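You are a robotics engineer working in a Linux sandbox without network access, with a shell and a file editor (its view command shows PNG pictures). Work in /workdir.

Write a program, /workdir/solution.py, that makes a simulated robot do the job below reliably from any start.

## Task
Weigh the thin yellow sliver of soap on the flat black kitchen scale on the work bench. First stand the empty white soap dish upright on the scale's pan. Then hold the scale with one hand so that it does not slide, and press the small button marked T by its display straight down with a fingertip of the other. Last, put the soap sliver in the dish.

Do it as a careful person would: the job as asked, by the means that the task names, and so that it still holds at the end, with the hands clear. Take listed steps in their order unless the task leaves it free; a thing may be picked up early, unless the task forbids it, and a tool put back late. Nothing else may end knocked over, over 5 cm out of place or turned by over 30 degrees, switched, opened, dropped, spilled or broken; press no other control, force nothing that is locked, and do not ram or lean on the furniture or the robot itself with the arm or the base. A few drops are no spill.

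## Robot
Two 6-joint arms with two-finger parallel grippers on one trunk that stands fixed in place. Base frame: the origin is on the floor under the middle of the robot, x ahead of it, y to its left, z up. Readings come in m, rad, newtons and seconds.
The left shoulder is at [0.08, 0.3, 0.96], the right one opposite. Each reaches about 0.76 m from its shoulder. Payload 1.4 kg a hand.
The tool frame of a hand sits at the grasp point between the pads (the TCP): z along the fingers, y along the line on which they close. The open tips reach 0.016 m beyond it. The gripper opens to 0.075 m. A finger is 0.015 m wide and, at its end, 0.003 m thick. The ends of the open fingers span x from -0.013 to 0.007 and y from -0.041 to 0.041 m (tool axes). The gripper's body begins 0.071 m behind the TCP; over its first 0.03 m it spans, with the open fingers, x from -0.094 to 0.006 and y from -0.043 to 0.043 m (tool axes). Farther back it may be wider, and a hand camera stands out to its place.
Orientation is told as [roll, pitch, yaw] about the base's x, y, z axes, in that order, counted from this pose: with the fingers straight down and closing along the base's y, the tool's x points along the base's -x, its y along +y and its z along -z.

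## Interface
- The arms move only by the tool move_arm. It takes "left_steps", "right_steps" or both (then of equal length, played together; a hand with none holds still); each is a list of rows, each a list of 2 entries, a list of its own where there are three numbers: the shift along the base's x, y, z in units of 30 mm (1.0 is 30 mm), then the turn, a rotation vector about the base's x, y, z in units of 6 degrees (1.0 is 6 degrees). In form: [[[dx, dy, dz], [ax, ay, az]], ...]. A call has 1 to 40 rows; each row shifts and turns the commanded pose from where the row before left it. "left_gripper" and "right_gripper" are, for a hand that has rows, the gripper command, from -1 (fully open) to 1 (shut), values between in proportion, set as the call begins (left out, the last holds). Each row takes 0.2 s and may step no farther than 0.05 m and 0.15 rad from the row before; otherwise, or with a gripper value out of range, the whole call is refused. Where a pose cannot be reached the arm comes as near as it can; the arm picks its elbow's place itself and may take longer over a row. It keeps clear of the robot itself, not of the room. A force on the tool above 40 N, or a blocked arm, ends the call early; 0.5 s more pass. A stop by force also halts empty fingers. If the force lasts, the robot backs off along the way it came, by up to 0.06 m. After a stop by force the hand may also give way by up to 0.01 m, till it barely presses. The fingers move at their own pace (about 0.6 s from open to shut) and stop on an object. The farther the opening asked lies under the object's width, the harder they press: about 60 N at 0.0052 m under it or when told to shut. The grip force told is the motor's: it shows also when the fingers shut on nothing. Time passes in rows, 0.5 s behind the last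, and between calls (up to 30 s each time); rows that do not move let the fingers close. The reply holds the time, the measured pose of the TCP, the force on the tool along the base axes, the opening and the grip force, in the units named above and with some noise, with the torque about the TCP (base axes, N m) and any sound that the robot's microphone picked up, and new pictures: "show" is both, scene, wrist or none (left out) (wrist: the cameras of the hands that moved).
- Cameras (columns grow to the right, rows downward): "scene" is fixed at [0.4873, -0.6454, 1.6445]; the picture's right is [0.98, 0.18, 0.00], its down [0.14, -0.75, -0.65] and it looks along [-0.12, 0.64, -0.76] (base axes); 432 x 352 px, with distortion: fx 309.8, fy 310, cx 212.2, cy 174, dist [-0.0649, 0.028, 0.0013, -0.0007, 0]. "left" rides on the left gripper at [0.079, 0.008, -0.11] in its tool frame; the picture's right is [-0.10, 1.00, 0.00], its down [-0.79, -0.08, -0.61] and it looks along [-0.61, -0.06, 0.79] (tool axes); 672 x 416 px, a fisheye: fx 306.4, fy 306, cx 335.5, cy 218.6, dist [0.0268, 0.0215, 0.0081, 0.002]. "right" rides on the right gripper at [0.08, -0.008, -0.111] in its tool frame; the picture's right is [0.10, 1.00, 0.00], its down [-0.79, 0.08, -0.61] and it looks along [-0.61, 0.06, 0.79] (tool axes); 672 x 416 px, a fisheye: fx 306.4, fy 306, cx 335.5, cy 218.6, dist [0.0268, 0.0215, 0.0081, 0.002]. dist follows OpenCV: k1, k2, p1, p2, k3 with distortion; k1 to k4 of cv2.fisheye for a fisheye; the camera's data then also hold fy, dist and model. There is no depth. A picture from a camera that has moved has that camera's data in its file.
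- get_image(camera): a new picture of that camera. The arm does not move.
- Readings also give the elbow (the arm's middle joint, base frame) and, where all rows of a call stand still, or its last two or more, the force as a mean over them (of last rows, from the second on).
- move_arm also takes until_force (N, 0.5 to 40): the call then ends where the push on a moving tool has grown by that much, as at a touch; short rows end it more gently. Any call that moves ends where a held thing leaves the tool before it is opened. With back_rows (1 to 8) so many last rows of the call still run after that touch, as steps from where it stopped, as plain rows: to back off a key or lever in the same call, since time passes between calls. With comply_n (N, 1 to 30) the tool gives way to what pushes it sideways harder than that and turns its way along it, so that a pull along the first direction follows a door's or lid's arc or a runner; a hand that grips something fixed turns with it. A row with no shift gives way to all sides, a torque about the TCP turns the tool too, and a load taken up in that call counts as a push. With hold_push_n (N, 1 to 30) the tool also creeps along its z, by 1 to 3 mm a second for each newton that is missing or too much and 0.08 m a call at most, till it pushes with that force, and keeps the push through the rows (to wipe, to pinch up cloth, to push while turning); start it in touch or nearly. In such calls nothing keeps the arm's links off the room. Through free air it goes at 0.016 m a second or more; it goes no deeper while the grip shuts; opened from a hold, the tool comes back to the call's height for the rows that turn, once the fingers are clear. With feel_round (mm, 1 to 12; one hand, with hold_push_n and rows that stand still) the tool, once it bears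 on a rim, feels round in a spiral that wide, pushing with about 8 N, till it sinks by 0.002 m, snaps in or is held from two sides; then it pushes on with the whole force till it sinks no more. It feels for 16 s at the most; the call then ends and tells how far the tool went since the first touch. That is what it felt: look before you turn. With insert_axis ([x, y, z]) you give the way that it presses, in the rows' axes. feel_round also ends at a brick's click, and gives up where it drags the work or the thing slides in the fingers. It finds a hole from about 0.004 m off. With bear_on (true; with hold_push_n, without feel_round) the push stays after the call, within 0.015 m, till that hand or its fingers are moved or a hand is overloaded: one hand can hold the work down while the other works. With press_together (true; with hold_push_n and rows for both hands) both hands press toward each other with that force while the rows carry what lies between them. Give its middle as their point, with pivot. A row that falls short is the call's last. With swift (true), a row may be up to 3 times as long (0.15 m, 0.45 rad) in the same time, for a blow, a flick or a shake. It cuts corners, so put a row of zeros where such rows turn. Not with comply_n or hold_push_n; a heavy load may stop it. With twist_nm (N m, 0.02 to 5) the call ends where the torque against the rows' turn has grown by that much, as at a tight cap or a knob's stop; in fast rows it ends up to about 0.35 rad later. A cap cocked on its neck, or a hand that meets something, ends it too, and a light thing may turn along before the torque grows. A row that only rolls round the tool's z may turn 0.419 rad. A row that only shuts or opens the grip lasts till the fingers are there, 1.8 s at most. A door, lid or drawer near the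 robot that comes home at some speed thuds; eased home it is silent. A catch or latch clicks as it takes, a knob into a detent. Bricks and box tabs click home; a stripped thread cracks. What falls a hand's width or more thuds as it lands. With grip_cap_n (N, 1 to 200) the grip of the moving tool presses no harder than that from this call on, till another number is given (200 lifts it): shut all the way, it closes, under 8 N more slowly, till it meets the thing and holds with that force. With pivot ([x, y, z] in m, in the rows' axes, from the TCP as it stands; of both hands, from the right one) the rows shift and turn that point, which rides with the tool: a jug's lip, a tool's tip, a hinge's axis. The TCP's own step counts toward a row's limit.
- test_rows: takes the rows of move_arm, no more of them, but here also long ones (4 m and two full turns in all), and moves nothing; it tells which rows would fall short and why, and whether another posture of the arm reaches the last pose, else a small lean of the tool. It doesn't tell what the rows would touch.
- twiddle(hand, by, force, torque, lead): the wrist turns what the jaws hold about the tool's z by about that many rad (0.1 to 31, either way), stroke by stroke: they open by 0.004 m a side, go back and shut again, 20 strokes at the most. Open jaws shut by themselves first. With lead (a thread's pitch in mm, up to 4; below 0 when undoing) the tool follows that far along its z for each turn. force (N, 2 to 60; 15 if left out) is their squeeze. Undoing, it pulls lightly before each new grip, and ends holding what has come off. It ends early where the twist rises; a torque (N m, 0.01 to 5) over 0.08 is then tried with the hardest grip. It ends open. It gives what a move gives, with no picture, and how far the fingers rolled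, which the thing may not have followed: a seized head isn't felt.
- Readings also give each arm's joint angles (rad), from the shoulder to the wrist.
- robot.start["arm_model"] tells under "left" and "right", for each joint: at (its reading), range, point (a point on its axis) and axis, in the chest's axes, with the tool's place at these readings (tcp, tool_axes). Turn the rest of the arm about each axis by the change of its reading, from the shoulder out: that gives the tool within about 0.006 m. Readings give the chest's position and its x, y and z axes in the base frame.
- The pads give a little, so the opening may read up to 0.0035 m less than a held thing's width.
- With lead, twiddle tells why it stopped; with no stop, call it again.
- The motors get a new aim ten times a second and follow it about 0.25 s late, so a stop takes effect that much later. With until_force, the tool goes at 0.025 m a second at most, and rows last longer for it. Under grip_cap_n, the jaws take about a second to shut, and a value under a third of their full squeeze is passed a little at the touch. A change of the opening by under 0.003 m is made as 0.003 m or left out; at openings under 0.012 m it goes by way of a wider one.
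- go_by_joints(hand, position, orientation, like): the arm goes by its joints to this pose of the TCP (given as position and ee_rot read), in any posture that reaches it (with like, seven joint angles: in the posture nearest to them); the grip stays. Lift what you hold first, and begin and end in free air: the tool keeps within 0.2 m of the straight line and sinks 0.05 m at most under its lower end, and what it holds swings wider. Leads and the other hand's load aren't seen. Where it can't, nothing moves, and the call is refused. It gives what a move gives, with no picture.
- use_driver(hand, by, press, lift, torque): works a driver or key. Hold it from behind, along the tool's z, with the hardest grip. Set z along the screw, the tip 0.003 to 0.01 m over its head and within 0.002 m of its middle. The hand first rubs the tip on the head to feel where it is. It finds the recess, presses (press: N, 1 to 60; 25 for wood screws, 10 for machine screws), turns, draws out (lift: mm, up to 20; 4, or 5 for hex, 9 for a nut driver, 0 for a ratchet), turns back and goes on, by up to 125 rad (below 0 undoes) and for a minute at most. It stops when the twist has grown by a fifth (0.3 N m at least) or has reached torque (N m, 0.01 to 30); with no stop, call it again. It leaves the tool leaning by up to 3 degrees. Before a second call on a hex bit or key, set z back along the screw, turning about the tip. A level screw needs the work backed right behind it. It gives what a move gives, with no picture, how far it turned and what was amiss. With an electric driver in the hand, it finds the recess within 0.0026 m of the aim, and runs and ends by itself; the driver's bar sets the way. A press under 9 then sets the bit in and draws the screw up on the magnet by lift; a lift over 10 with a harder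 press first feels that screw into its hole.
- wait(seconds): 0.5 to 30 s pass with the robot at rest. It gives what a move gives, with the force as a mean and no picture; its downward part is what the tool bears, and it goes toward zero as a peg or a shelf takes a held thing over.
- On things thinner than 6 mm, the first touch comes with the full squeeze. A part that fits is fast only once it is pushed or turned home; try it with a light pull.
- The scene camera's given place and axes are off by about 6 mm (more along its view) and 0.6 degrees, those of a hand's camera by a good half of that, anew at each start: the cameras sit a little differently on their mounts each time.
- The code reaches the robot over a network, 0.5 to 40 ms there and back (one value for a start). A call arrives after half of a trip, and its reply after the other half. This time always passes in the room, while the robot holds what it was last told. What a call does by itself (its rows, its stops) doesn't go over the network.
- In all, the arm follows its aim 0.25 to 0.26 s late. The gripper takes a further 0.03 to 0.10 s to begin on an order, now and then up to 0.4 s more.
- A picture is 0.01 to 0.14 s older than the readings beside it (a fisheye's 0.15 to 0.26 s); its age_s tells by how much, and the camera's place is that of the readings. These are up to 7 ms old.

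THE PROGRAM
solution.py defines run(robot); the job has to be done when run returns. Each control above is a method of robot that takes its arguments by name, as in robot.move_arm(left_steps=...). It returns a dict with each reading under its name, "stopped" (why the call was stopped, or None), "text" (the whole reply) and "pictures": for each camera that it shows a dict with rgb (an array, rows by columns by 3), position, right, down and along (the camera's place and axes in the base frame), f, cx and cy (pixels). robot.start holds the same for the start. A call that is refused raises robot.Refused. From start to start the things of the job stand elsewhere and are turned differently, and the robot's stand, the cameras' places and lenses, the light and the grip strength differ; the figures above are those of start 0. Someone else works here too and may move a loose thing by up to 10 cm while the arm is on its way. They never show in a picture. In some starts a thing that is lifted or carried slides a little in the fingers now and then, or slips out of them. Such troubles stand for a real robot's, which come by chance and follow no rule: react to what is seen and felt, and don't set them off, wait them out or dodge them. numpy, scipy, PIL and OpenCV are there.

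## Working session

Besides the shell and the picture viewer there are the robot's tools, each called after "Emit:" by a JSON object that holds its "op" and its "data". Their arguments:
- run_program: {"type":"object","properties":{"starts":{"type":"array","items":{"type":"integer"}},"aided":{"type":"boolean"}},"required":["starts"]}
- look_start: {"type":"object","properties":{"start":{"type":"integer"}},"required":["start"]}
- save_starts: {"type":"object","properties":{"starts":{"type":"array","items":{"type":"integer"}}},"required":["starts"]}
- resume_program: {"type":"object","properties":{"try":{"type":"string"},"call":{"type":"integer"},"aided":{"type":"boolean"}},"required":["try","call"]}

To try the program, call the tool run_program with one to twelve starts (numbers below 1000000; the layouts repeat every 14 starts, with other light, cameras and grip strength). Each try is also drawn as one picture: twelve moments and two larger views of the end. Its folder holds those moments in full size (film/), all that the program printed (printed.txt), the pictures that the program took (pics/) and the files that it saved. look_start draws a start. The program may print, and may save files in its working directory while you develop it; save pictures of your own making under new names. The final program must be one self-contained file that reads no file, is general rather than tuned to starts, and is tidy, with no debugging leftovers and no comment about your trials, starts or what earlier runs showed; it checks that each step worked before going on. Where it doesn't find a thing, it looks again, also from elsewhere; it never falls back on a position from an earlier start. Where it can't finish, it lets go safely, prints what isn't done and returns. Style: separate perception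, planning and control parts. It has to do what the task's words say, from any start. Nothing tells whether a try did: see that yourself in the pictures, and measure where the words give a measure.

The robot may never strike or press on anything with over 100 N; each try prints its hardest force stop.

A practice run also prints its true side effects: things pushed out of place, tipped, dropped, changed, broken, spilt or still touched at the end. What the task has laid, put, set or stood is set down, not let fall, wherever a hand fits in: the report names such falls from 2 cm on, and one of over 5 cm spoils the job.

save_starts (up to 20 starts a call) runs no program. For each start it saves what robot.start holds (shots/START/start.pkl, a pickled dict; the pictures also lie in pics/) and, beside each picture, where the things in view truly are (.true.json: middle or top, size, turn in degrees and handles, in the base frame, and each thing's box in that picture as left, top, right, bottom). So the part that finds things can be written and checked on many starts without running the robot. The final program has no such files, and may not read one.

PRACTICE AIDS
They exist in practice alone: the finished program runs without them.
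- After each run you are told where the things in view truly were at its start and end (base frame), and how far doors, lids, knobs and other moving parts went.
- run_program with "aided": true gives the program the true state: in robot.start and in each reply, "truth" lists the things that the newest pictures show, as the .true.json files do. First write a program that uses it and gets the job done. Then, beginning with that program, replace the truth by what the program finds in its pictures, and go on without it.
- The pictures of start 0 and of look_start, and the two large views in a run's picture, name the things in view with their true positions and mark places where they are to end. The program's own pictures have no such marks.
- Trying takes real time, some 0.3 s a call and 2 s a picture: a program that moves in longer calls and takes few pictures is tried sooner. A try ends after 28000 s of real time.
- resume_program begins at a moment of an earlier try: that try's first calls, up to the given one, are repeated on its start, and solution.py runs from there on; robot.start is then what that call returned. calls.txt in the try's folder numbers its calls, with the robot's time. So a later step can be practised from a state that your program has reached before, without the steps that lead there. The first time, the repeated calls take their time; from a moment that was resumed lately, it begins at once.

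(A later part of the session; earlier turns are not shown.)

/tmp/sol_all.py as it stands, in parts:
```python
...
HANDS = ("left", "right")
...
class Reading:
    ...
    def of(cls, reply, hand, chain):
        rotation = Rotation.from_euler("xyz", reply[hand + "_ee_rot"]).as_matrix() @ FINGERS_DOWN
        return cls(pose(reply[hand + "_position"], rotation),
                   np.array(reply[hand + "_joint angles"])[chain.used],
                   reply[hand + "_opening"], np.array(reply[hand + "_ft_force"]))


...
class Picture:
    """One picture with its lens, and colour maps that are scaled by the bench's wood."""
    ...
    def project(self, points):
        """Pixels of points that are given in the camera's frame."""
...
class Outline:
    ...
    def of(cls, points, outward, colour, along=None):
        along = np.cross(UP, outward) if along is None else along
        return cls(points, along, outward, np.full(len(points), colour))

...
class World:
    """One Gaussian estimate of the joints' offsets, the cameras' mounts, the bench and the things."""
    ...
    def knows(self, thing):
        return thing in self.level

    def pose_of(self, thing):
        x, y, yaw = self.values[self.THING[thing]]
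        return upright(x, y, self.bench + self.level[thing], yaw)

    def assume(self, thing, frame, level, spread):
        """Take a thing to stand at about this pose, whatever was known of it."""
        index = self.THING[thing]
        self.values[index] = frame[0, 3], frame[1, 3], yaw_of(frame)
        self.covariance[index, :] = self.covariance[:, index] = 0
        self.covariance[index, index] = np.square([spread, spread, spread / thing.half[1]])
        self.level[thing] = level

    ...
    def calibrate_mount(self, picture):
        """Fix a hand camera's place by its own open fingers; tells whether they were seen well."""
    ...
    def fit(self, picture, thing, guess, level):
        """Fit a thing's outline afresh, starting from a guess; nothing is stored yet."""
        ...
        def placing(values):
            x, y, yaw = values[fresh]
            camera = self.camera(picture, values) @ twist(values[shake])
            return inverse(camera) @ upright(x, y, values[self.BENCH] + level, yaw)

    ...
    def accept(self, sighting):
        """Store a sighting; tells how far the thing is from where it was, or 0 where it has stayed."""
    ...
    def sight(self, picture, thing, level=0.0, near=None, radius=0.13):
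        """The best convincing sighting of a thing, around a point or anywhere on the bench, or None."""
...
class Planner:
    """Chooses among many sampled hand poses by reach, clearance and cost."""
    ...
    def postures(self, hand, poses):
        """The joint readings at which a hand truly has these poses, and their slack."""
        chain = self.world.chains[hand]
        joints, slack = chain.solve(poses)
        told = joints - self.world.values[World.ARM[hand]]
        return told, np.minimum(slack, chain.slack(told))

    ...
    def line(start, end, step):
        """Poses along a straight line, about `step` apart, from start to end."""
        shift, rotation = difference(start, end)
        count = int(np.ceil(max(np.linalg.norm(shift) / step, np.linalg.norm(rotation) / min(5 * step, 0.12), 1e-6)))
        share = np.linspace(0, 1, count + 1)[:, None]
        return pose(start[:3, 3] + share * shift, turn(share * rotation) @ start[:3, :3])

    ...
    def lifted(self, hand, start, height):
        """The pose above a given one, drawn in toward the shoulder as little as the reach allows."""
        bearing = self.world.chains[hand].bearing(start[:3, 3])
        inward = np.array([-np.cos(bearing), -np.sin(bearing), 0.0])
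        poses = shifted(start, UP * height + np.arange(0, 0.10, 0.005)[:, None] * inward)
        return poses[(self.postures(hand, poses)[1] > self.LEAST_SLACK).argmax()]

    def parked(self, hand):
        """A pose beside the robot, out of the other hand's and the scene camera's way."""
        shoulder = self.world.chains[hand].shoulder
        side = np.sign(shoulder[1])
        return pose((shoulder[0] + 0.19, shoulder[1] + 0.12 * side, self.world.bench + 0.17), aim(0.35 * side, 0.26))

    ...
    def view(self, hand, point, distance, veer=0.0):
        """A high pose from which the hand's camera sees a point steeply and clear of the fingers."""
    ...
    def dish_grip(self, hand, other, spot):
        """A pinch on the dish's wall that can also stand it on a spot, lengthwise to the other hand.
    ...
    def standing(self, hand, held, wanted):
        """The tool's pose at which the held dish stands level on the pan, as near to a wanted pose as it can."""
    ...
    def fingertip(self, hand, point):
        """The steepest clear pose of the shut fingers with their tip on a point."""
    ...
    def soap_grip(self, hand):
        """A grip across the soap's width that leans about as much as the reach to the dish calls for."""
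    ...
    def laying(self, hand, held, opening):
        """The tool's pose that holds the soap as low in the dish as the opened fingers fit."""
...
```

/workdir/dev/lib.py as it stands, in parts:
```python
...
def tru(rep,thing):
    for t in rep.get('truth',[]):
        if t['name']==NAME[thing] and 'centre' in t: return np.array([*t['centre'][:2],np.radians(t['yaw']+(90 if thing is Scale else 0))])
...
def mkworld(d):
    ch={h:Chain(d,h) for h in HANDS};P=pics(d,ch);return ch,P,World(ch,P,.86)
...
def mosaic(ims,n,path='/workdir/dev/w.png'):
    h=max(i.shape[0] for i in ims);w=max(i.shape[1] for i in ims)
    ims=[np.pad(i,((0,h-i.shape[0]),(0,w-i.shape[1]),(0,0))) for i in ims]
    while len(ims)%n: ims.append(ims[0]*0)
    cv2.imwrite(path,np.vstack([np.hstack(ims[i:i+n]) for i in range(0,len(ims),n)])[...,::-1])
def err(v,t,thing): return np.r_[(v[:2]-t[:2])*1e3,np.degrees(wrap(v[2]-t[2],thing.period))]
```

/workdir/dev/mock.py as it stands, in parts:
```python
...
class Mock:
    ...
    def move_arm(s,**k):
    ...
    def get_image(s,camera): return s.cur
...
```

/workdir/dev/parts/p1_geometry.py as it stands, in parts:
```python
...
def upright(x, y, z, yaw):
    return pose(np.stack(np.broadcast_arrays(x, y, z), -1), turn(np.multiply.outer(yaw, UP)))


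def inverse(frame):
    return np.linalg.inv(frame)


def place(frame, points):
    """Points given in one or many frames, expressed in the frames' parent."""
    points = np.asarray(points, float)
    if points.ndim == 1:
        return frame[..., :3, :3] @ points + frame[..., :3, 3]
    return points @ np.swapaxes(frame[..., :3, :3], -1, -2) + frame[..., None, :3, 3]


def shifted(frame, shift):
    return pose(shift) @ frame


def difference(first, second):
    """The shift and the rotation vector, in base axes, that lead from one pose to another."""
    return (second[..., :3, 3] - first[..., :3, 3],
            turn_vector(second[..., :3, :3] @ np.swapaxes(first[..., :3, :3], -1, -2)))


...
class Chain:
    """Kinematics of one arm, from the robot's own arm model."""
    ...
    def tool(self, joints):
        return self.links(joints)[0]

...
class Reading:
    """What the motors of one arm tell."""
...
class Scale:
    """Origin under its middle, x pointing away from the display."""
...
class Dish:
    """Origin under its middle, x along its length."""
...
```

```bash
cd /workdir/dev; cat > parts/p4_control.py <<'E'
# ======================================================================================
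# Control: true hand poses to rows, closed loops on the readings, touch and grip
# ======================================================================================

ROW_SHIFT, ROW_TURN, ROWS_PER_CALL = 0.03, np.radians(6), 40
STILL = [[0.0, 0.0, 0.0], [0.0, 0.0, 0.0]]


class Stopped(Exception):
    """A move ended before its last row."""


class Arms:
    """Moves the hands through true poses; every move starts from where the readings put the hand."""

    def __init__(self, robot, world, planner):
        self.robot, self.world, self.planner = robot, world, planner
        self._take(robot.start)

    def _take(self, reply):
        self.reply = reply
        self.readings = {hand: Reading.of(reply, hand, self.world.chains[hand]) for hand in HANDS}

    def pose(self, hand):
        return self.world.tool(hand, self.readings[hand])

    def picture(self, camera):
        return Picture(camera, self.robot.get_image(camera=camera)["pictures"][camera], self.readings)

    # ---- moves

    def _rows(self, hand, path):
        told = self.world.chains[hand].tool(self.planner.postures(hand, path)[0])
        rows = []
        for shift, rotation in zip(*difference(told[:-1], told[1:])):
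            parts = int(max(np.linalg.norm(shift) / 0.048, np.linalg.norm(rotation) / 0.145)) + 1
            rows += parts * [[(shift / parts / ROW_SHIFT).tolist(), (rotation / parts / ROW_TURN).tolist()]]
        return rows

    def _play(self, rows, **options):
        """Play rows of one or both hands; tells why they were stopped, if so."""
        count = max(map(len, rows.values()))
        for first in range(0, count, ROWS_PER_CALL):
            steps = {hand + "_steps": (own + [STILL] * (count - len(own)))[first:first + ROWS_PER_CALL]
                     for hand, own in rows.items()}
            self._take(self.robot.move_arm(**steps, **options))
            if self.reply["stopped"]:
                return self.reply["stopped"]
        return None

    def follow(self, paths, rest=0, **options):
        """Move one or both hands along paths through free air."""
        reason = self._play({hand: self._rows(hand, path) + rest * [STILL] for hand, path in paths.items()}, **options)
        if reason:
            raise Stopped(reason)

    def straight(self, hand, goal, step=0.015, **options):
        self.follow({hand: self.planner.line(self.pose(hand), goal, step)}, **options)

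    def swing(self, goals, **options):
        self.follow({hand: self.planner.swing(hand, self.pose(hand), goal) for hand, goal in goals.items()}, **options)

    def lift(self, hand, height, step=0.012, **options):
        self.straight(hand, self.planner.lifted(hand, self.pose(hand), height), step, **options)

    def settle(self, hand, goal, within=0.001, tries=4):
        """Work off what sag and friction leave between a hand and its goal; tells what is left."""
        for attempt in range(tries + 1):
            shift, rotation = difference(self.pose(hand), goal)
            miss = max(np.linalg.norm(shift), 0.06 * np.linalg.norm(rotation))
            if miss < within or attempt == tries:
                return miss
            self.straight(hand, goal, 0.005)

    def grip(self, hand, opening, force=200):
        self._play({hand: [STILL] * 3}, **{hand + "_gripper": 1 - 2 * opening / FULL_OPENING}, grip_cap_n=force)
        return self.readings[hand].opening


E
cat > x1.py <<'E'
# ---- experiment: happy path, everything logged
import pickle
np.set_printoptions(linewidth=200,suppress=True,precision=1)
class Rec:
    def __init__(s,r): s.r=r;s.start=r.start;s.Refused=r.Refused;s.log=[dict(r.start,tag='start')];s.tag=''
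    def __getattr__(s,n):
        f=getattr(s.r,n)
        def call(**k):
            rep=f(**k);s.log.append(dict(rep,tag=s.tag,call=n,args=k));return rep
        return call
def run(robot):
    R=Rec(robot)
    try: go(R)
    finally: pickle.dump(R.log,open('log.pkl','wb'))
def go(R):
    ch={h:Chain(R.start,h) for h in HANDS};rd={h:Reading.of(R.start,h,ch[h]) for h in HANDS}
    P={c:Picture(c,p,rd) for c,p in R.start['pictures'].items()};W=World(ch,P,.86);pl=Planner(W);A=Arms(R,W,pl)
    [W.calibrate_mount(P[h]) for h in HANDS]
    def see(c,th,level=0.0,tag=''):
        R.tag=tag or 'see '+th.name;p=A.picture(c);g=W.sight(p,th,level,near=W.pose_of(th)[:3,3] if W.knows(th) else None)
        if g is None: print(R.tag,c,'NONE');return
        mv=W.accept(g);print(R.tag,c,f'v{g.track.visible:.2f} s{g.track.support:.2f} mv{mv*1e3:.0f}')
    def look(h,th,d,level=0.0):
        R.tag='to view';A.swing({h:pl.view(h,W.pose_of(th)[:3,3],d)},rest=1);see(h,th,level)
    def down(h,goal,n,tag):
        R.tag=tag;A.straight(h,shifted(goal,UP*.004),.006);A.settle(h,shifted(goal,UP*.004));out=[]
        for i in range(n):
            A._play({h:[[[0,0,-.002/.03],[0,0,0]]]});out.append(f'{(A.pose(h)-goal)[2,3]*1e3:.1f}/{A.readings[h].force[2]:.0f}')
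        print(tag,' '.join(out),(A.pose(h)-goal)[:2,3]*1e3)
    R.tag='up';A.follow({h:pl.line(A.pose(h),pl.lifted(h,A.pose(h),.07),.02) for h in HANDS});A.swing({h:pl.parked(h) for h in HANDS})
    for th in(Scale,Dish,Soap): see('scene',th)
    look('left',Scale,.27);look('left',Dish,.22)
    spot=place(W.pose_of(Scale),Scale.pan);pick,stand=pl.dish_grip('left','right',spot)
    R.tag='hover';A.swing({'left':shifted(pick,UP*.05)},left_gripper=1-2*DISH_OPENING/.075);m=A.settle('left',shifted(pick,UP*.05))
    g0=inverse(W.pose_of(Dish))@pick;see('left',Dish,tag='hover');pick=W.pose_of(Dish)@g0
    R.tag='down';A.straight('left',pick,.007);m=A.settle('left',pick);R.tag='atpick';A.picture('left')
    R.tag='grip';print('miss',round(m*1e3,1),'opening',A.grip('left',0),'moved',np.array(difference(pick,A.pose('left')))*[[1e3],[57]]);held=inverse(A.pose('left'))@W.pose_of(Dish)
    A.picture('left');R.tag='lift';A.lift('left',.04,.008,rest=1);[A.picture(c) for c in('left','scene')]
    T=pl.standing('left',held,stand);R.tag='carry';A.straight('left',shifted(T,UP*.022),.015);A.settle('left',shifted(T,UP*.022))
    R.tag='over';[A.picture(c) for c in('left','scene')]
    down('left',T,6,'put');A.picture('left');R.tag='open';A.grip('left',.022);W.assume(Dish,T@held,Scale.height,.005);A.lift('left',.05,.008)
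    look('left',Dish,.22,Scale.height);see('left',Scale)
    R.tag='park';A.swing({'left':pl.parked('left')});look('right',Scale,.24);see('right',Dish,Scale.height)
    S=W.pose_of(Scale);B=pl.fingertip('right',place(S,Scale.button));H=pl.fingertip('left',place(S,(-.088,.058,.018)))
    R.tag='hover2';A.swing({'right':shifted(B,UP*.03)},right_gripper=1);A.swing({'left':shifted(H,UP*.03)},left_gripper=1,rest=1);see('right',Scale,tag='hoverT');see('left',Scale,tag='hoverH')
    S=W.pose_of(Scale);B=pl.fingertip('right',place(S,Scale.button));H=pl.fingertip('left',place(S,(-.088,.058,.018)))
    down('left',H,7,'hold');[A.picture(c) for c in('right','scene')]
    down('right',B,8,'press');A.picture('right');R.tag='offT';A.lift('right',.035,rest=1);A.picture('right');R.tag='offH';A.lift('left',.04,rest=2);A.picture('right')
    R.tag='park';A.swing({'left':pl.parked('left')},left_gripper=-1);A.lift('right',.04);look('right',Soap,.2)
    G=pl.soap_grip('right');g0=inverse(W.pose_of(Soap))@G;R.tag='hover';A.swing({'right':shifted(G,UP*.05)},right_gripper=1-2*SOAP_OPENING/.075,rest=1);see('right',Soap,tag='hoverS');G=W.pose_of(Soap)@g0
    down('right',G,5,'soapdown');A.picture('right');R.tag='grip';print('opening',A.grip('right',0,15));held=inverse(A.pose('right'))@W.pose_of(Soap)
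    R.tag='lift';A.lift('right',.085,.01,rest=1);A.picture('right');T=pl.laying('right',held,.047)
    R.tag='carry';A.straight('right',shifted(T,UP*.055),.015);A.settle('right',shifted(T,UP*.055));see('right',Dish,Scale.height,tag='overdish');T=pl.laying('right',held,.047)
    R.tag='lay';A.straight('right',T,.006);A.settle('right',T);A.picture('right');print('opening',A.grip('right',.047));A.lift('right',.06,.008);look('right',Dish,.2,Scale.height)
    A.swing({'right':pl.parked('right')});A.picture('scene')
E
cat parts/p[1-4]_*.py x1.py > ../solution.py; cd ..; python3 -c "import solution"; sed -n '/def sight/,/return best/p' solution.py | head -3
```

```text
    def sight(self, picture, thing, level=0.0, near=None, radius=0.13):
        """The best convincing sighting of a thing, around a point or anywhere on the bench, or None."""
        def guesses():
```

Emit:
{"op": "run_program", "data": {"starts": [4], "aided": true}}

```text
start 4: the program ran to its end; ended at 124 s after 120 calls; force stops 0; side effects: none; picture: runs/005_start4/film.png
truly, at the start (base frame, m): soap dish middle [0.485, 0.149, 0.883], turned 97.0 degrees; kitchen scale pan top [0.538, -0.02, 0.878], turned -90.0 degrees; kitchen scale middle [0.52, -0.02, 0.869], turned -90.0 degrees; kitchen scale tare button middle [0.434, -0.075, 0.879], slid to -0.0 (shut 0.0, open 0.002); soap sliver middle [0.41, -0.186, 0.866], turned 26.0 degrees; soap dish top [0.485, 0.149, 0.865], turned 97.0 degrees; folded glasses middle [0.66, 0.39, 0.881], turned -98.0 degrees; rechargeable battery middle [0.67, -0.22, 0.885], turned 90.0 degrees; rechargeable battery middle [0.65, -0.17, 0.885], turned 90.0 degrees; carbon monoxide alarm middle [0.701, -0.331, 0.899], turned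 -100.0 degrees; alarm test button middle [0.703, -0.312, 0.937], slid to -0.0 (shut 0.0, open 0.003); refill pot middle [0.68, -0.46, 0.9], turned 90.0 degrees; rechargeable battery middle [0.67, -0.12, 0.885], turned 90.0 degrees; measuring jug middle [0.7, 0.2, 0.932], turned -170.0 degrees; rechargeable battery middle [0.65, -0.07, 0.885], turned 90.0 degrees; travel pot middle [0.66, -0.545, 0.892], turned 90.0 degrees
truly, at the end (base frame, m): soap dish middle [0.534, -0.024, 0.901], turned 42.0 degrees; kitchen scale pan top [0.538, -0.02, 0.878], turned -90.0 degrees; kitchen scale middle [0.52, -0.02, 0.869], turned -90.0 degrees; kitchen scale tare button middle [0.434, -0.075, 0.879], slid to -0.0 (shut 0.0, open 0.002); soap sliver middle [0.532, -0.021, 0.888], turned 42.0 degrees; soap dish top [0.534, -0.024, 0.883], turned 42.0 degrees; folded glasses middle [0.66, 0.39, 0.881], turned -98.0 degrees; refill pot middle [0.68, -0.46, 0.9], turned 90.0 degrees; travel pot middle [0.66, -0.545, 0.892], turned 90.0 degrees
truly, parts that move: kitchen scale tare button slides from 0 (shut) to 2 (open) mm: -0 at the start, -0 to 2 on the way, -0 at the end; alarm test button slides from 0 (shut) to 3 (open) mm: -0 at the start, -0 to -0 on the way, -0 at the end; alarm battery contact slides from 0 (shut) to 2 (open) mm: -0 at the start, -0 to -0 on the way, -0 at the end; dental drawer slides from 0 (shut) to 350 (open) mm: 0 at the start, 0 to 0 on the way, 0 at the end; alarm battery cover turns from 0 (shut) to 165 (open) degrees: 165 at the start, 165 to 165 on the way, 165 at the end; tester contact slides from 0 (shut) to 2 (open) mm: -0 at the start, -0 to -0 on the way, -0 at the end
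see scale scene v1.00 s0.82 mvinf
see dish scene v1.00 s0.78 mvinf
see soap scene v1.00 s1.00 mvinf
see scale left v0.92 s1.00 mv0
see dish left v1.00 s0.97 mv0
hover left v1.00 s0.94 mv0
miss 0.9 opening 0.0075 moved [[ 0.4  4.   9.3]
 [ 1.2 -1.8  0.5]]
put 12.3/8 11.6/8 11.2/9 9.8/8 9.5/10 7.8/10 [ 4.3 -4.4]
see dish left v1.00 s1.00 mv0
see scale left NONE
see scale right v0.83 s0.83 mv0
see dish right v0.94 s0.79 mv0
hoverT right v0.83 s0.93 mv0
hoverH left v0.62 s0.99 mv0
hold 56.0/0 56.0/1 55.9/0 55.9/-0 55.9/0 55.8/-0 55.8/1 [16.3 65.6]
press 3.4/-3 3.5/-1 3.1/2 2.7/1 1.0/1 -0.2/4 -1.2/3 -1.7/5 [1.9 1.7]
see soap right v1.00 s1.00 mv0
hoverS right v1.00 s1.00 mv0
soapdown 3.2/0 3.5/1 2.2/2 1.7/4 1.5/6 [2.1 0.8]
opening 0.0394
overdish right v0.93 s0.82 mv0
opening 0.0473
see dish right v0.87 s0.95 mv0
```

View /workdir/runs/005_start4/film.png

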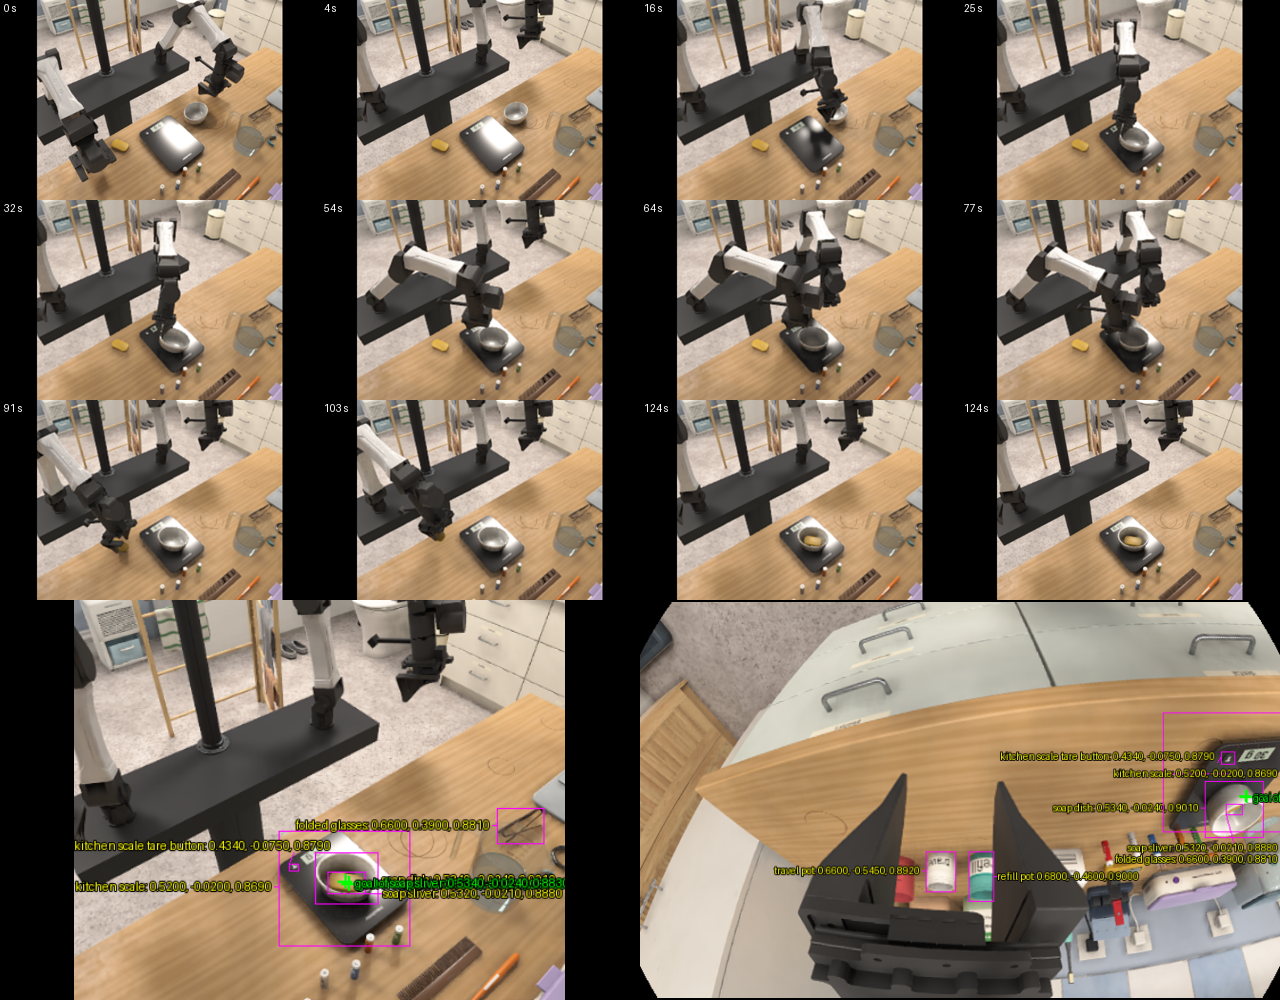

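```bash
cd /workdir/dev; cat > show.py <<'E'
# show.py run [tags...]: mosaic of the pictures of a logged run
from lib import *
L=pickle.load(open(glob.glob(f'../runs/{sys.argv[1]}*/log.pkl')[0],'rb'));ims=[];want=sys.argv[2:]
for i,d in enumerate(L):
    for c,p in (d.get('pictures') or {}).items():
        if want and not(d['tag'] in want or str(i) in want): continue
        im=np.array(p['rgb'])
        if c!='scene': im=np.ascontiguousarray(im[::-1,::-1])[:,60:-60].copy()
        cv2.putText(im,f"{i} {d['tag']} {c}",(5,18),0,.6,(255,0,255),2);ims.append(im)
mosaic(ims,3);print(len(ims))
E
python3 show.py 005 hover atpick grip lift over put; python3 - <<'E'
import pickle
L=pickle.load(open('/workdir/runs/005_start4/log.pkl','rb'))
for i,d in enumerate(L):
    if 'args' in d and d['call']=='move_arm':
        k=[x for x in d if 'reach' in x or 'sound' in x or 'heard' in x]
        if k or d['stopped']: print(i,d['tag'],d['stopped'],{x:d[x] for x in k})
print([ (i,d['tag']) for i,d in enumerate(L) if d.get('pictures')])
E
```

```text
9
40 open None {'left hand out of reach, approached as far as the arm can': "row 1 (row 1: the arm can't take that pose from this posture; short by 0.0 m and 0.14 rad)"}
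50 hover2 None {'left hand out of reach, approached as far as the arm can': 'row 16 (row 16: the arm would meet the other arm; short by 0.036 m and 0.052 rad)'}
53 hold None {'left hand out of reach, approached as far as the arm can': 'row 1 (row 1: the arm would meet the other arm; short by 0.005 m and 0.0 rad)'}
54 hold None {'left hand out of reach, approached as far as the arm can': 'row 1 (row 1: the arm would meet the other arm; short by 0.005 m and 0.0 rad)'}
55 hold None {'left hand out of reach, approached as far as the arm can': 'row 1 (row 1: the arm would meet the other arm; short by 0.005 m and 0.0 rad)'}
56 hold None {'left hand out of reach, approached as far as the arm can': 'row 1 (row 1: the arm would meet the other arm; short by 0.005 m and 0.0 rad)'}
57 hold None {'left hand out of reach, approached as far as the arm can': 'row 1 (row 1: the arm would meet the other arm; short by 0.005 m and 0.0 rad)'}
67 press None {'heard': 'click'}
77 press None {'heard': 'click'}
[(0, 'start'), (3, 'see scale'), (4, 'see dish'), (5, 'see soap'), (7, 'see scale'), (9, 'see dish'), (12, 'hover'), (15, 'atpick'), (17, 'grip'), (19, 'lift'), (20, 'lift'), (26, 'over'), (27, 'over'), (39, 'put'), (43, 'see dish'), (44, 'see scale'), (47, 'see scale'), (48, 'see dish'), (51, 'hoverT'), (52, 'hoverH'), (65, 'hold'), (66, 'hold'), (80, 'press'), (82, 'offT'), (84, 'offH'), (88, 'see soap'), (90, 'hoverS'), (101, 'soapdown'), (104, 'lift'), (110, 'overdish'), (114, 'lay'), (118, 'see dish'), (120, 'see dish')]
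```

View /workdir/dev/w.png

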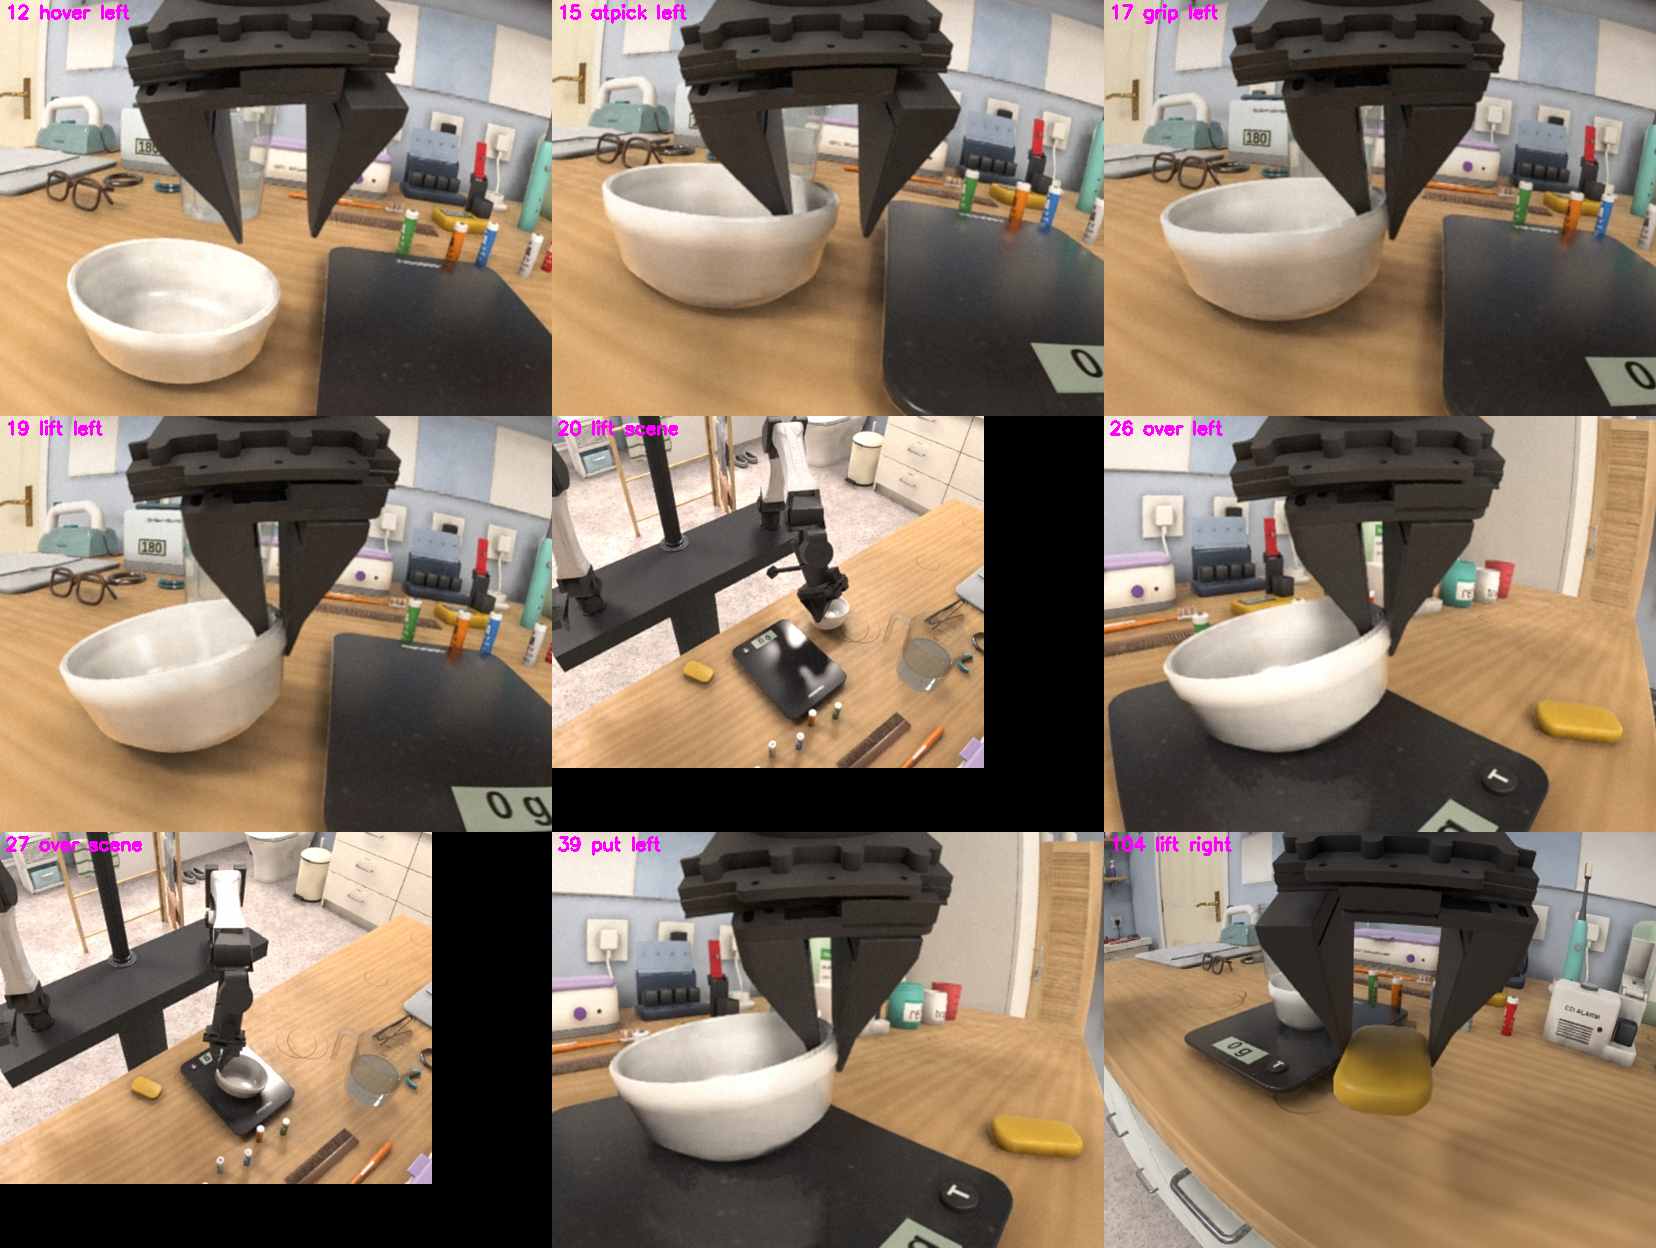

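```bash
cd /workdir/dev; python3 show.py 005 43 47 51 52 80 82 90 101 110 114 118 88; python3 - <<'E'
import pickle,numpy as np
L=pickle.load(open('/workdir/runs/005_start4/log.pkl','rb'))
for i in list(range(13,19))+list(range(28,42))+list(range(67,82)):
    d=L[i]
    if d['call']!='move_arm': continue
    h='left' if i<50 else 'right';r=np.array([x[0] for x in d['args'][h+'_steps']]).sum(0)*30
    print(i,d['tag'],'cmd',np.round(r,1),'pos',np.round(np.array(d[h+'_position'])*1e3,1),d[h+'_ee_rot'],d[h+'_ft_force'],d.get('heard',''))
E
```

```text
12
13 down cmd [ -0.9  -1.9 -49.1] pos [491.6  84.9 923.3] [-0.253, -0.691, 0.399] [0.6, 0.2, 2.2] 
14 down cmd [ -0.5  -1.  -10.4] pos [491.6  83.5 912.4] [-0.258, -0.686, 0.409] [-1.4, 0.4, 1.3] 
16 grip cmd [0. 0. 0.] pos [491.1  88.  922.7] [-0.237, -0.717, 0.403] [-4.1, 1.0, 5.6] 
18 lift cmd [-1.   0.6 40.2] pos [484.2  86.2 937.6] [-0.217, -0.662, 0.379] [-4.2, 2.6, -3.1] 
28 put cmd [  0.8  -1.8 -13.2] pos [502.5 -73.8 955.5] [-0.129, -0.74, -0.674] [5.6, -2.7, 2.4] 
29 put cmd [ -1.5   0.1 -13. ] pos [504.7 -76.  954.7] [-0.129, -0.763, -0.674] [6.3, -2.7, 3.8] 
30 put cmd [ -3.7   2.3 -12.2] pos [503.8 -76.1 953.5] [-0.127, -0.761, -0.683] [-3.4, 3.8, 0.8] 
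31 put cmd [ -2.8   2.4 -11. ] pos [504.4 -75.4 952.9] [-0.129, -0.756, -0.679] [-1.2, 0.2, 2.9] 
32 put cmd [ -3.4   1.7 -10.4] pos [504.  -76.5 951.3] [-0.135, -0.745, -0.672] [-5.0, 3.7, 4.6] 
33 put cmd [ 0.  0. -2.] pos [504.2 -76.4 951.2] [-0.135, -0.745, -0.672] [-0.1, -1.1, 7.6] 
34 put cmd [ 0.  0. -2.] pos [504.1 -76.6 950.6] [-0.135, -0.745, -0.672] [0.8, -1.6, 7.8] 
35 put cmd [ 0.  0. -2.] pos [504.  -76.8 950.2] [-0.135, -0.745, -0.672] [2.2, -2.0, 8.8] 
36 put cmd [ 0.  0. -2.] pos [505.1 -77.4 948.9] [-0.133, -0.752, -0.672] [1.6, -1.0, 8.5] 
37 put cmd [ 0.  0. -2.] pos [504.9 -77.4 948.6] [-0.132, -0.754, -0.672] [3.3, -2.3, 9.9] 
38 put cmd [ 0.  0. -2.] pos [504.9 -78.1 947. ] [-0.131, -0.757, -0.674] [3.7, -2.3, 10.2] 
40 open cmd [0. 0. 0.] pos [507.3 -78.6 951.1] [-0.117, -0.77, -0.682] [0.4, 0.4, -0.9] 
41 open cmd [-1.2  1.  49.9] pos [490.5 -67.8 940.9] [-0.119, -0.752, -0.682] [5.3, -4.6, -0.8] 
67 press cmd [ -4.3  -2.2 -27.7] pos [435.4 -64.8 901.5] [-0.021, -0.155, 0.553] [4.5, 3.3, 1.6] click
68 press cmd [0.7 0.9 3.6] pos [435.1 -64.4 901.8] [-0.021, -0.155, 0.553] [5.9, 4.7, 1.9] 
69 press cmd [1.1 0.5 3.3] pos [435.8 -65.  902.1] [-0.019, -0.162, 0.551] [6.4, 4.2, 0.9] 
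70 press cmd [0.4 1.1 3. ] pos [435.9 -64.3 903.4] [-0.017, -0.167, 0.551] [4.6, 3.0, 0.1] 
71 press cmd [0.3 0.4 1.7] pos [437.1 -63.9 906.6] [-0.019, -0.18, 0.555] [4.9, 3.0, -0.3] 
72 press cmd [ 0.  0. -2.] pos [435.4 -63.8 904.6] [-0.019, -0.175, 0.555] [-5.4, -3.1, -3.2] 
73 press cmd [ 0.  0. -2.] pos [435.6 -63.8 904.7] [-0.019, -0.175, 0.555] [0.1, -0.4, -0.7] 
74 press cmd [ 0.  0. -2.] pos [437.6 -62.8 904.4] [-0.019, -0.183, 0.555] [4.3, 2.7, 1.5] 
75 press cmd [ 0.  0. -2.] pos [437.8 -62.6 904. ] [-0.019, -0.185, 0.555] [6.9, 4.3, 1.3] 
76 press cmd [ 0.  0. -2.] pos [438.  -62.4 902.3] [-0.019, -0.185, 0.555] [2.9, 1.6, 1.0] 
77 press cmd [ 0.  0. -2.] pos [438.1 -62.1 901.2] [-0.019, -0.187, 0.555] [4.8, 3.0, 3.9] click
78 press cmd [ 0.  0. -2.] pos [438.  -62.3 900.2] [-0.019, -0.187, 0.555] [5.3, 3.4, 3.3] 
79 press cmd [ 0.  0. -2.] pos [438.2 -62.  899.7] [-0.019, -0.187, 0.555] [7.1, 4.5, 4.8] 
81 offT cmd [-1.  -0.7 35. ] pos [435.8 -64.1 926.3] [-0.019, -0.182, 0.555] [-2.0, -1.3, -1.5] 
```

View /workdir/dev/w.png

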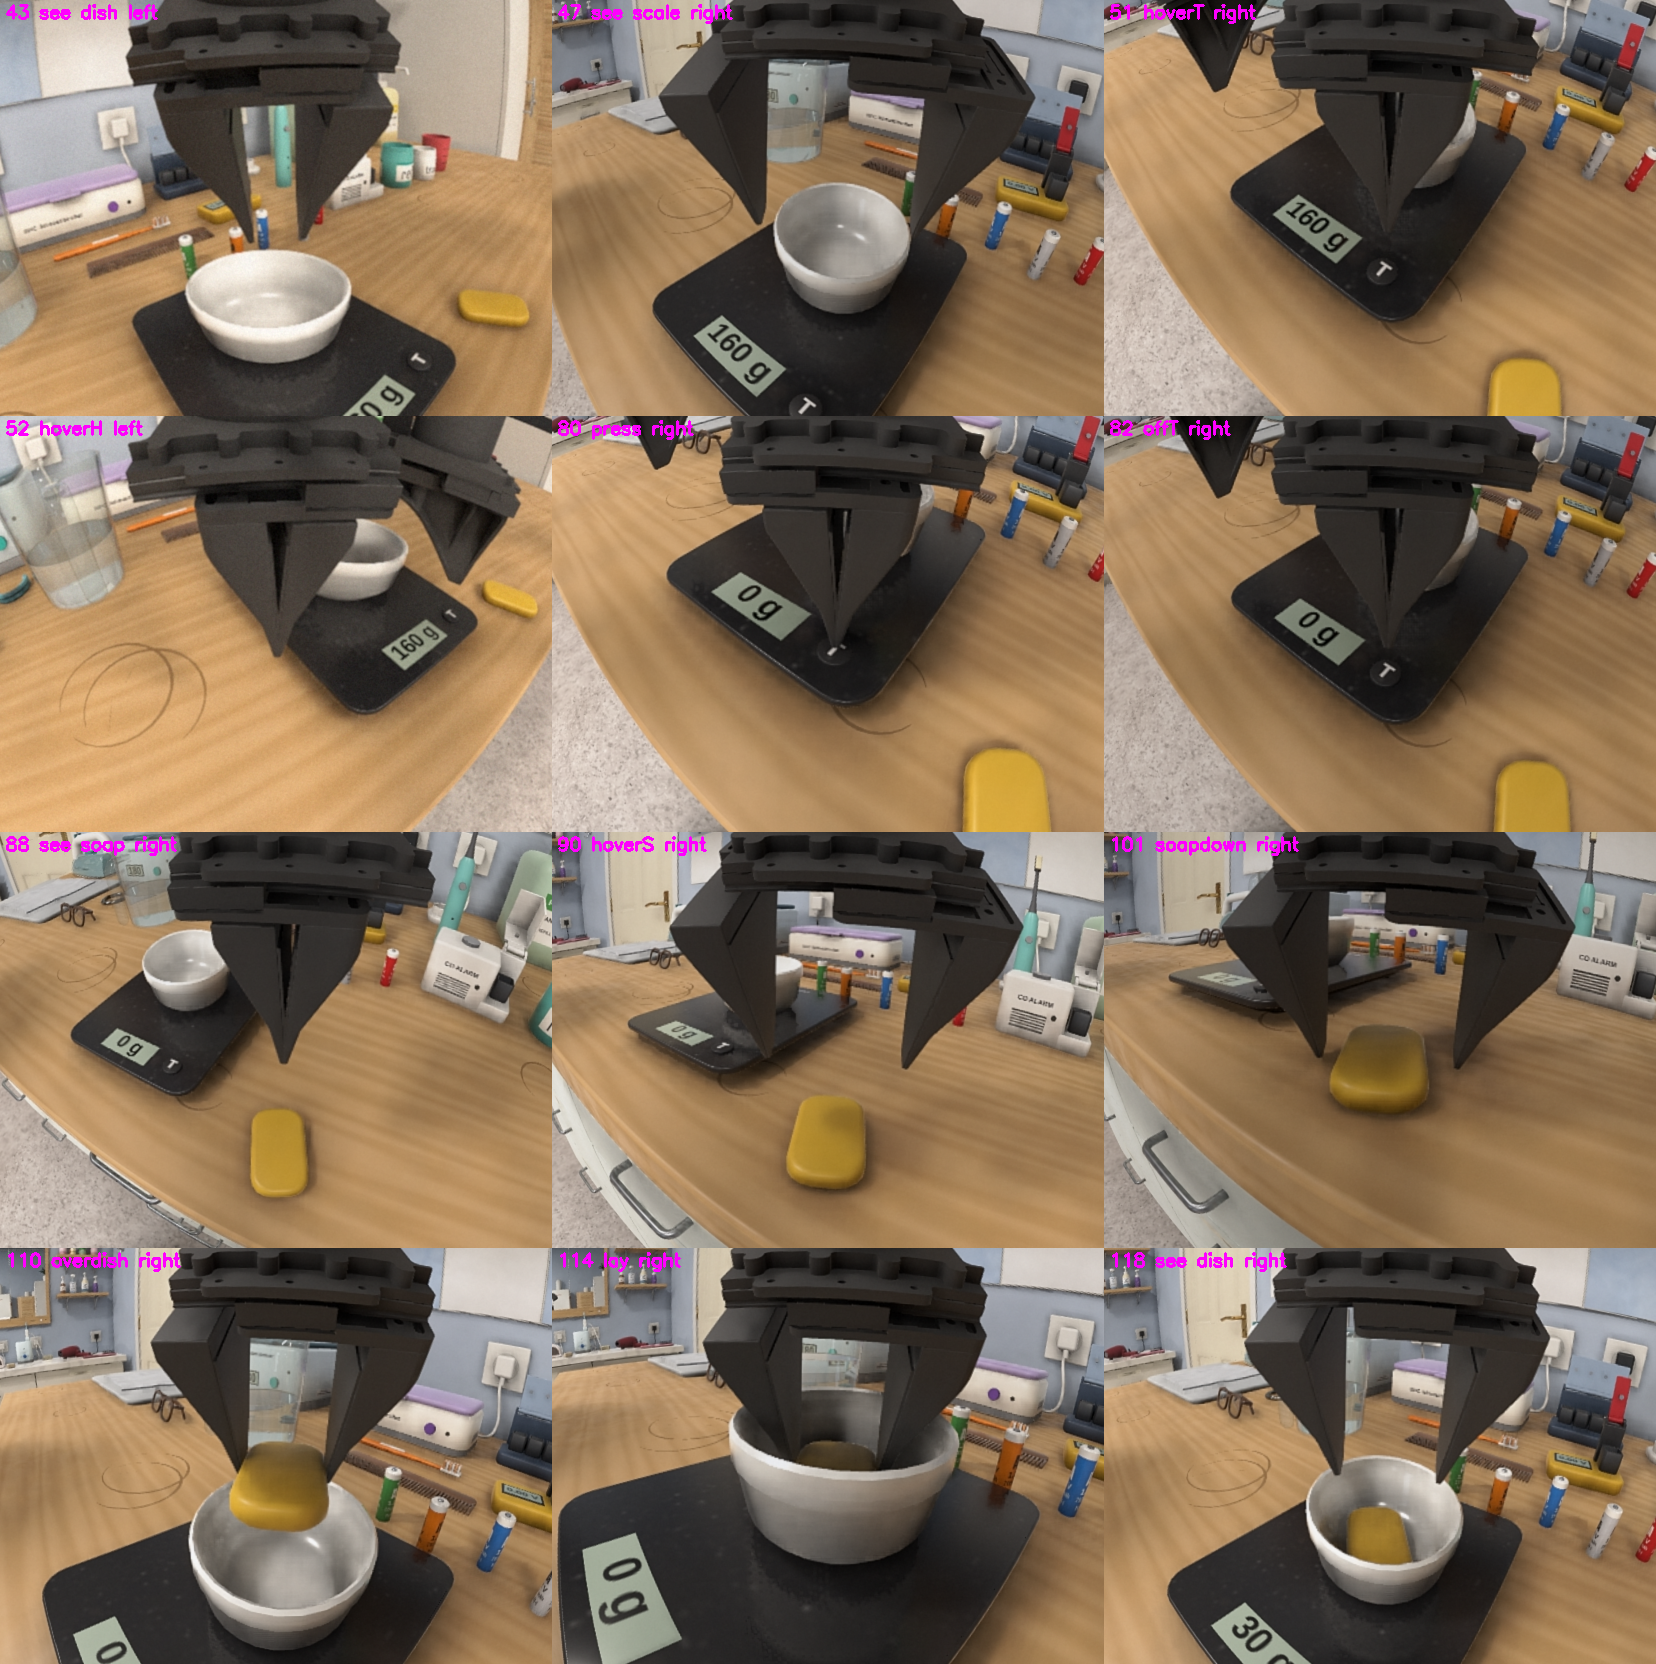

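```bash
cd /workdir/dev; cat > t8.py <<'E'
from lib import *
L=pickle.load(open('../runs/005_start4/log.pkl','rb'));ch,P,W=mkworld(L[0]);[W.calibrate_mount(P[h]) for h in HANDS]
def pic(i):
    j=i
    while 'left_position' not in L[j]: j-=1
    rd={h:Reading.of(L[j],h,ch[h]) for h in HANDS};(c,p),=L[i]['pictures'].items();return Picture(c,p,rd)
t=tru(L[0],Scale);W.assume(Scale,upright(*t[:2],0,t[2]),0.0,1e-4);W.covariance[30,30]=1e-8
K=[];ims=[]
for i in(7,9,12,15,43,47,110,114,118):
    p=pic(i)
    if i<40: t=tru(L[0],Dish);lv=0.0
    else: t=tru(L[i],Dish);lv=Scale.height
    W.assume(Dish,upright(*t[:2],0,t[2]),lv,1e-4)
    g=W.fit(p,Scale,W.values[31:34],0.0)
    if g.track.support>.7: W.accept(g)
    g=W.fit(p,Dish,t,lv);print(i,err(g.values[40:43],t,Dish),round(g.track.support,2),round(g.track.visible,2))
    fr=g.track.placing(g.values);K.append((i,fr,g.track.hidden))
    if i in(7,110,118): continue
    k=4 if i in(9,43,47) else 3
    im=cv2.resize(p.rgb,None,fx=k,fy=k,interpolation=cv2.INTER_CUBIC)
    for u in p.project(place(fr,Dish.rings.reshape(-1,3))): cv2.circle(im,tuple(np.round((u+.5)*k-.5).astype(int)),1,(255,0,0),-1)
    u=(p.project(place(fr,(0,0,.025)))*k).astype(int);ims.append(np.pad(im,((400,400),(400,400),(0,0)))[u[1]+400-280:u[1]+400+280,u[0]+400-380:u[0]+400+380][::-1,::-1])
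mosaic(ims,2);pickle.dump(K,open('dishK.pkl','wb'))
E
OMP_NUM_THREADS=1 python3 t8.py
```

```text
7 [-1.5  1.4 -0.9] 0.9 0.72
9 [-7.5  4.3 -0.2] 0.96 1.0
12 [-6.8  0.8  1.7] 0.94 1.0
15 [-7.   1.3 -0. ] 0.88 0.79
43 [-3.6  5.5  2.8] 0.96 1.0
47 [-6.5 -2.5  0.9] 0.82 0.94
110 [-4.6 -1.9  0.5] 0.82 0.93
114 [-6.5 -4.3  1.6] 0.95 0.61
118 [-6.6 -1.7  1.3] 0.92 0.87
```

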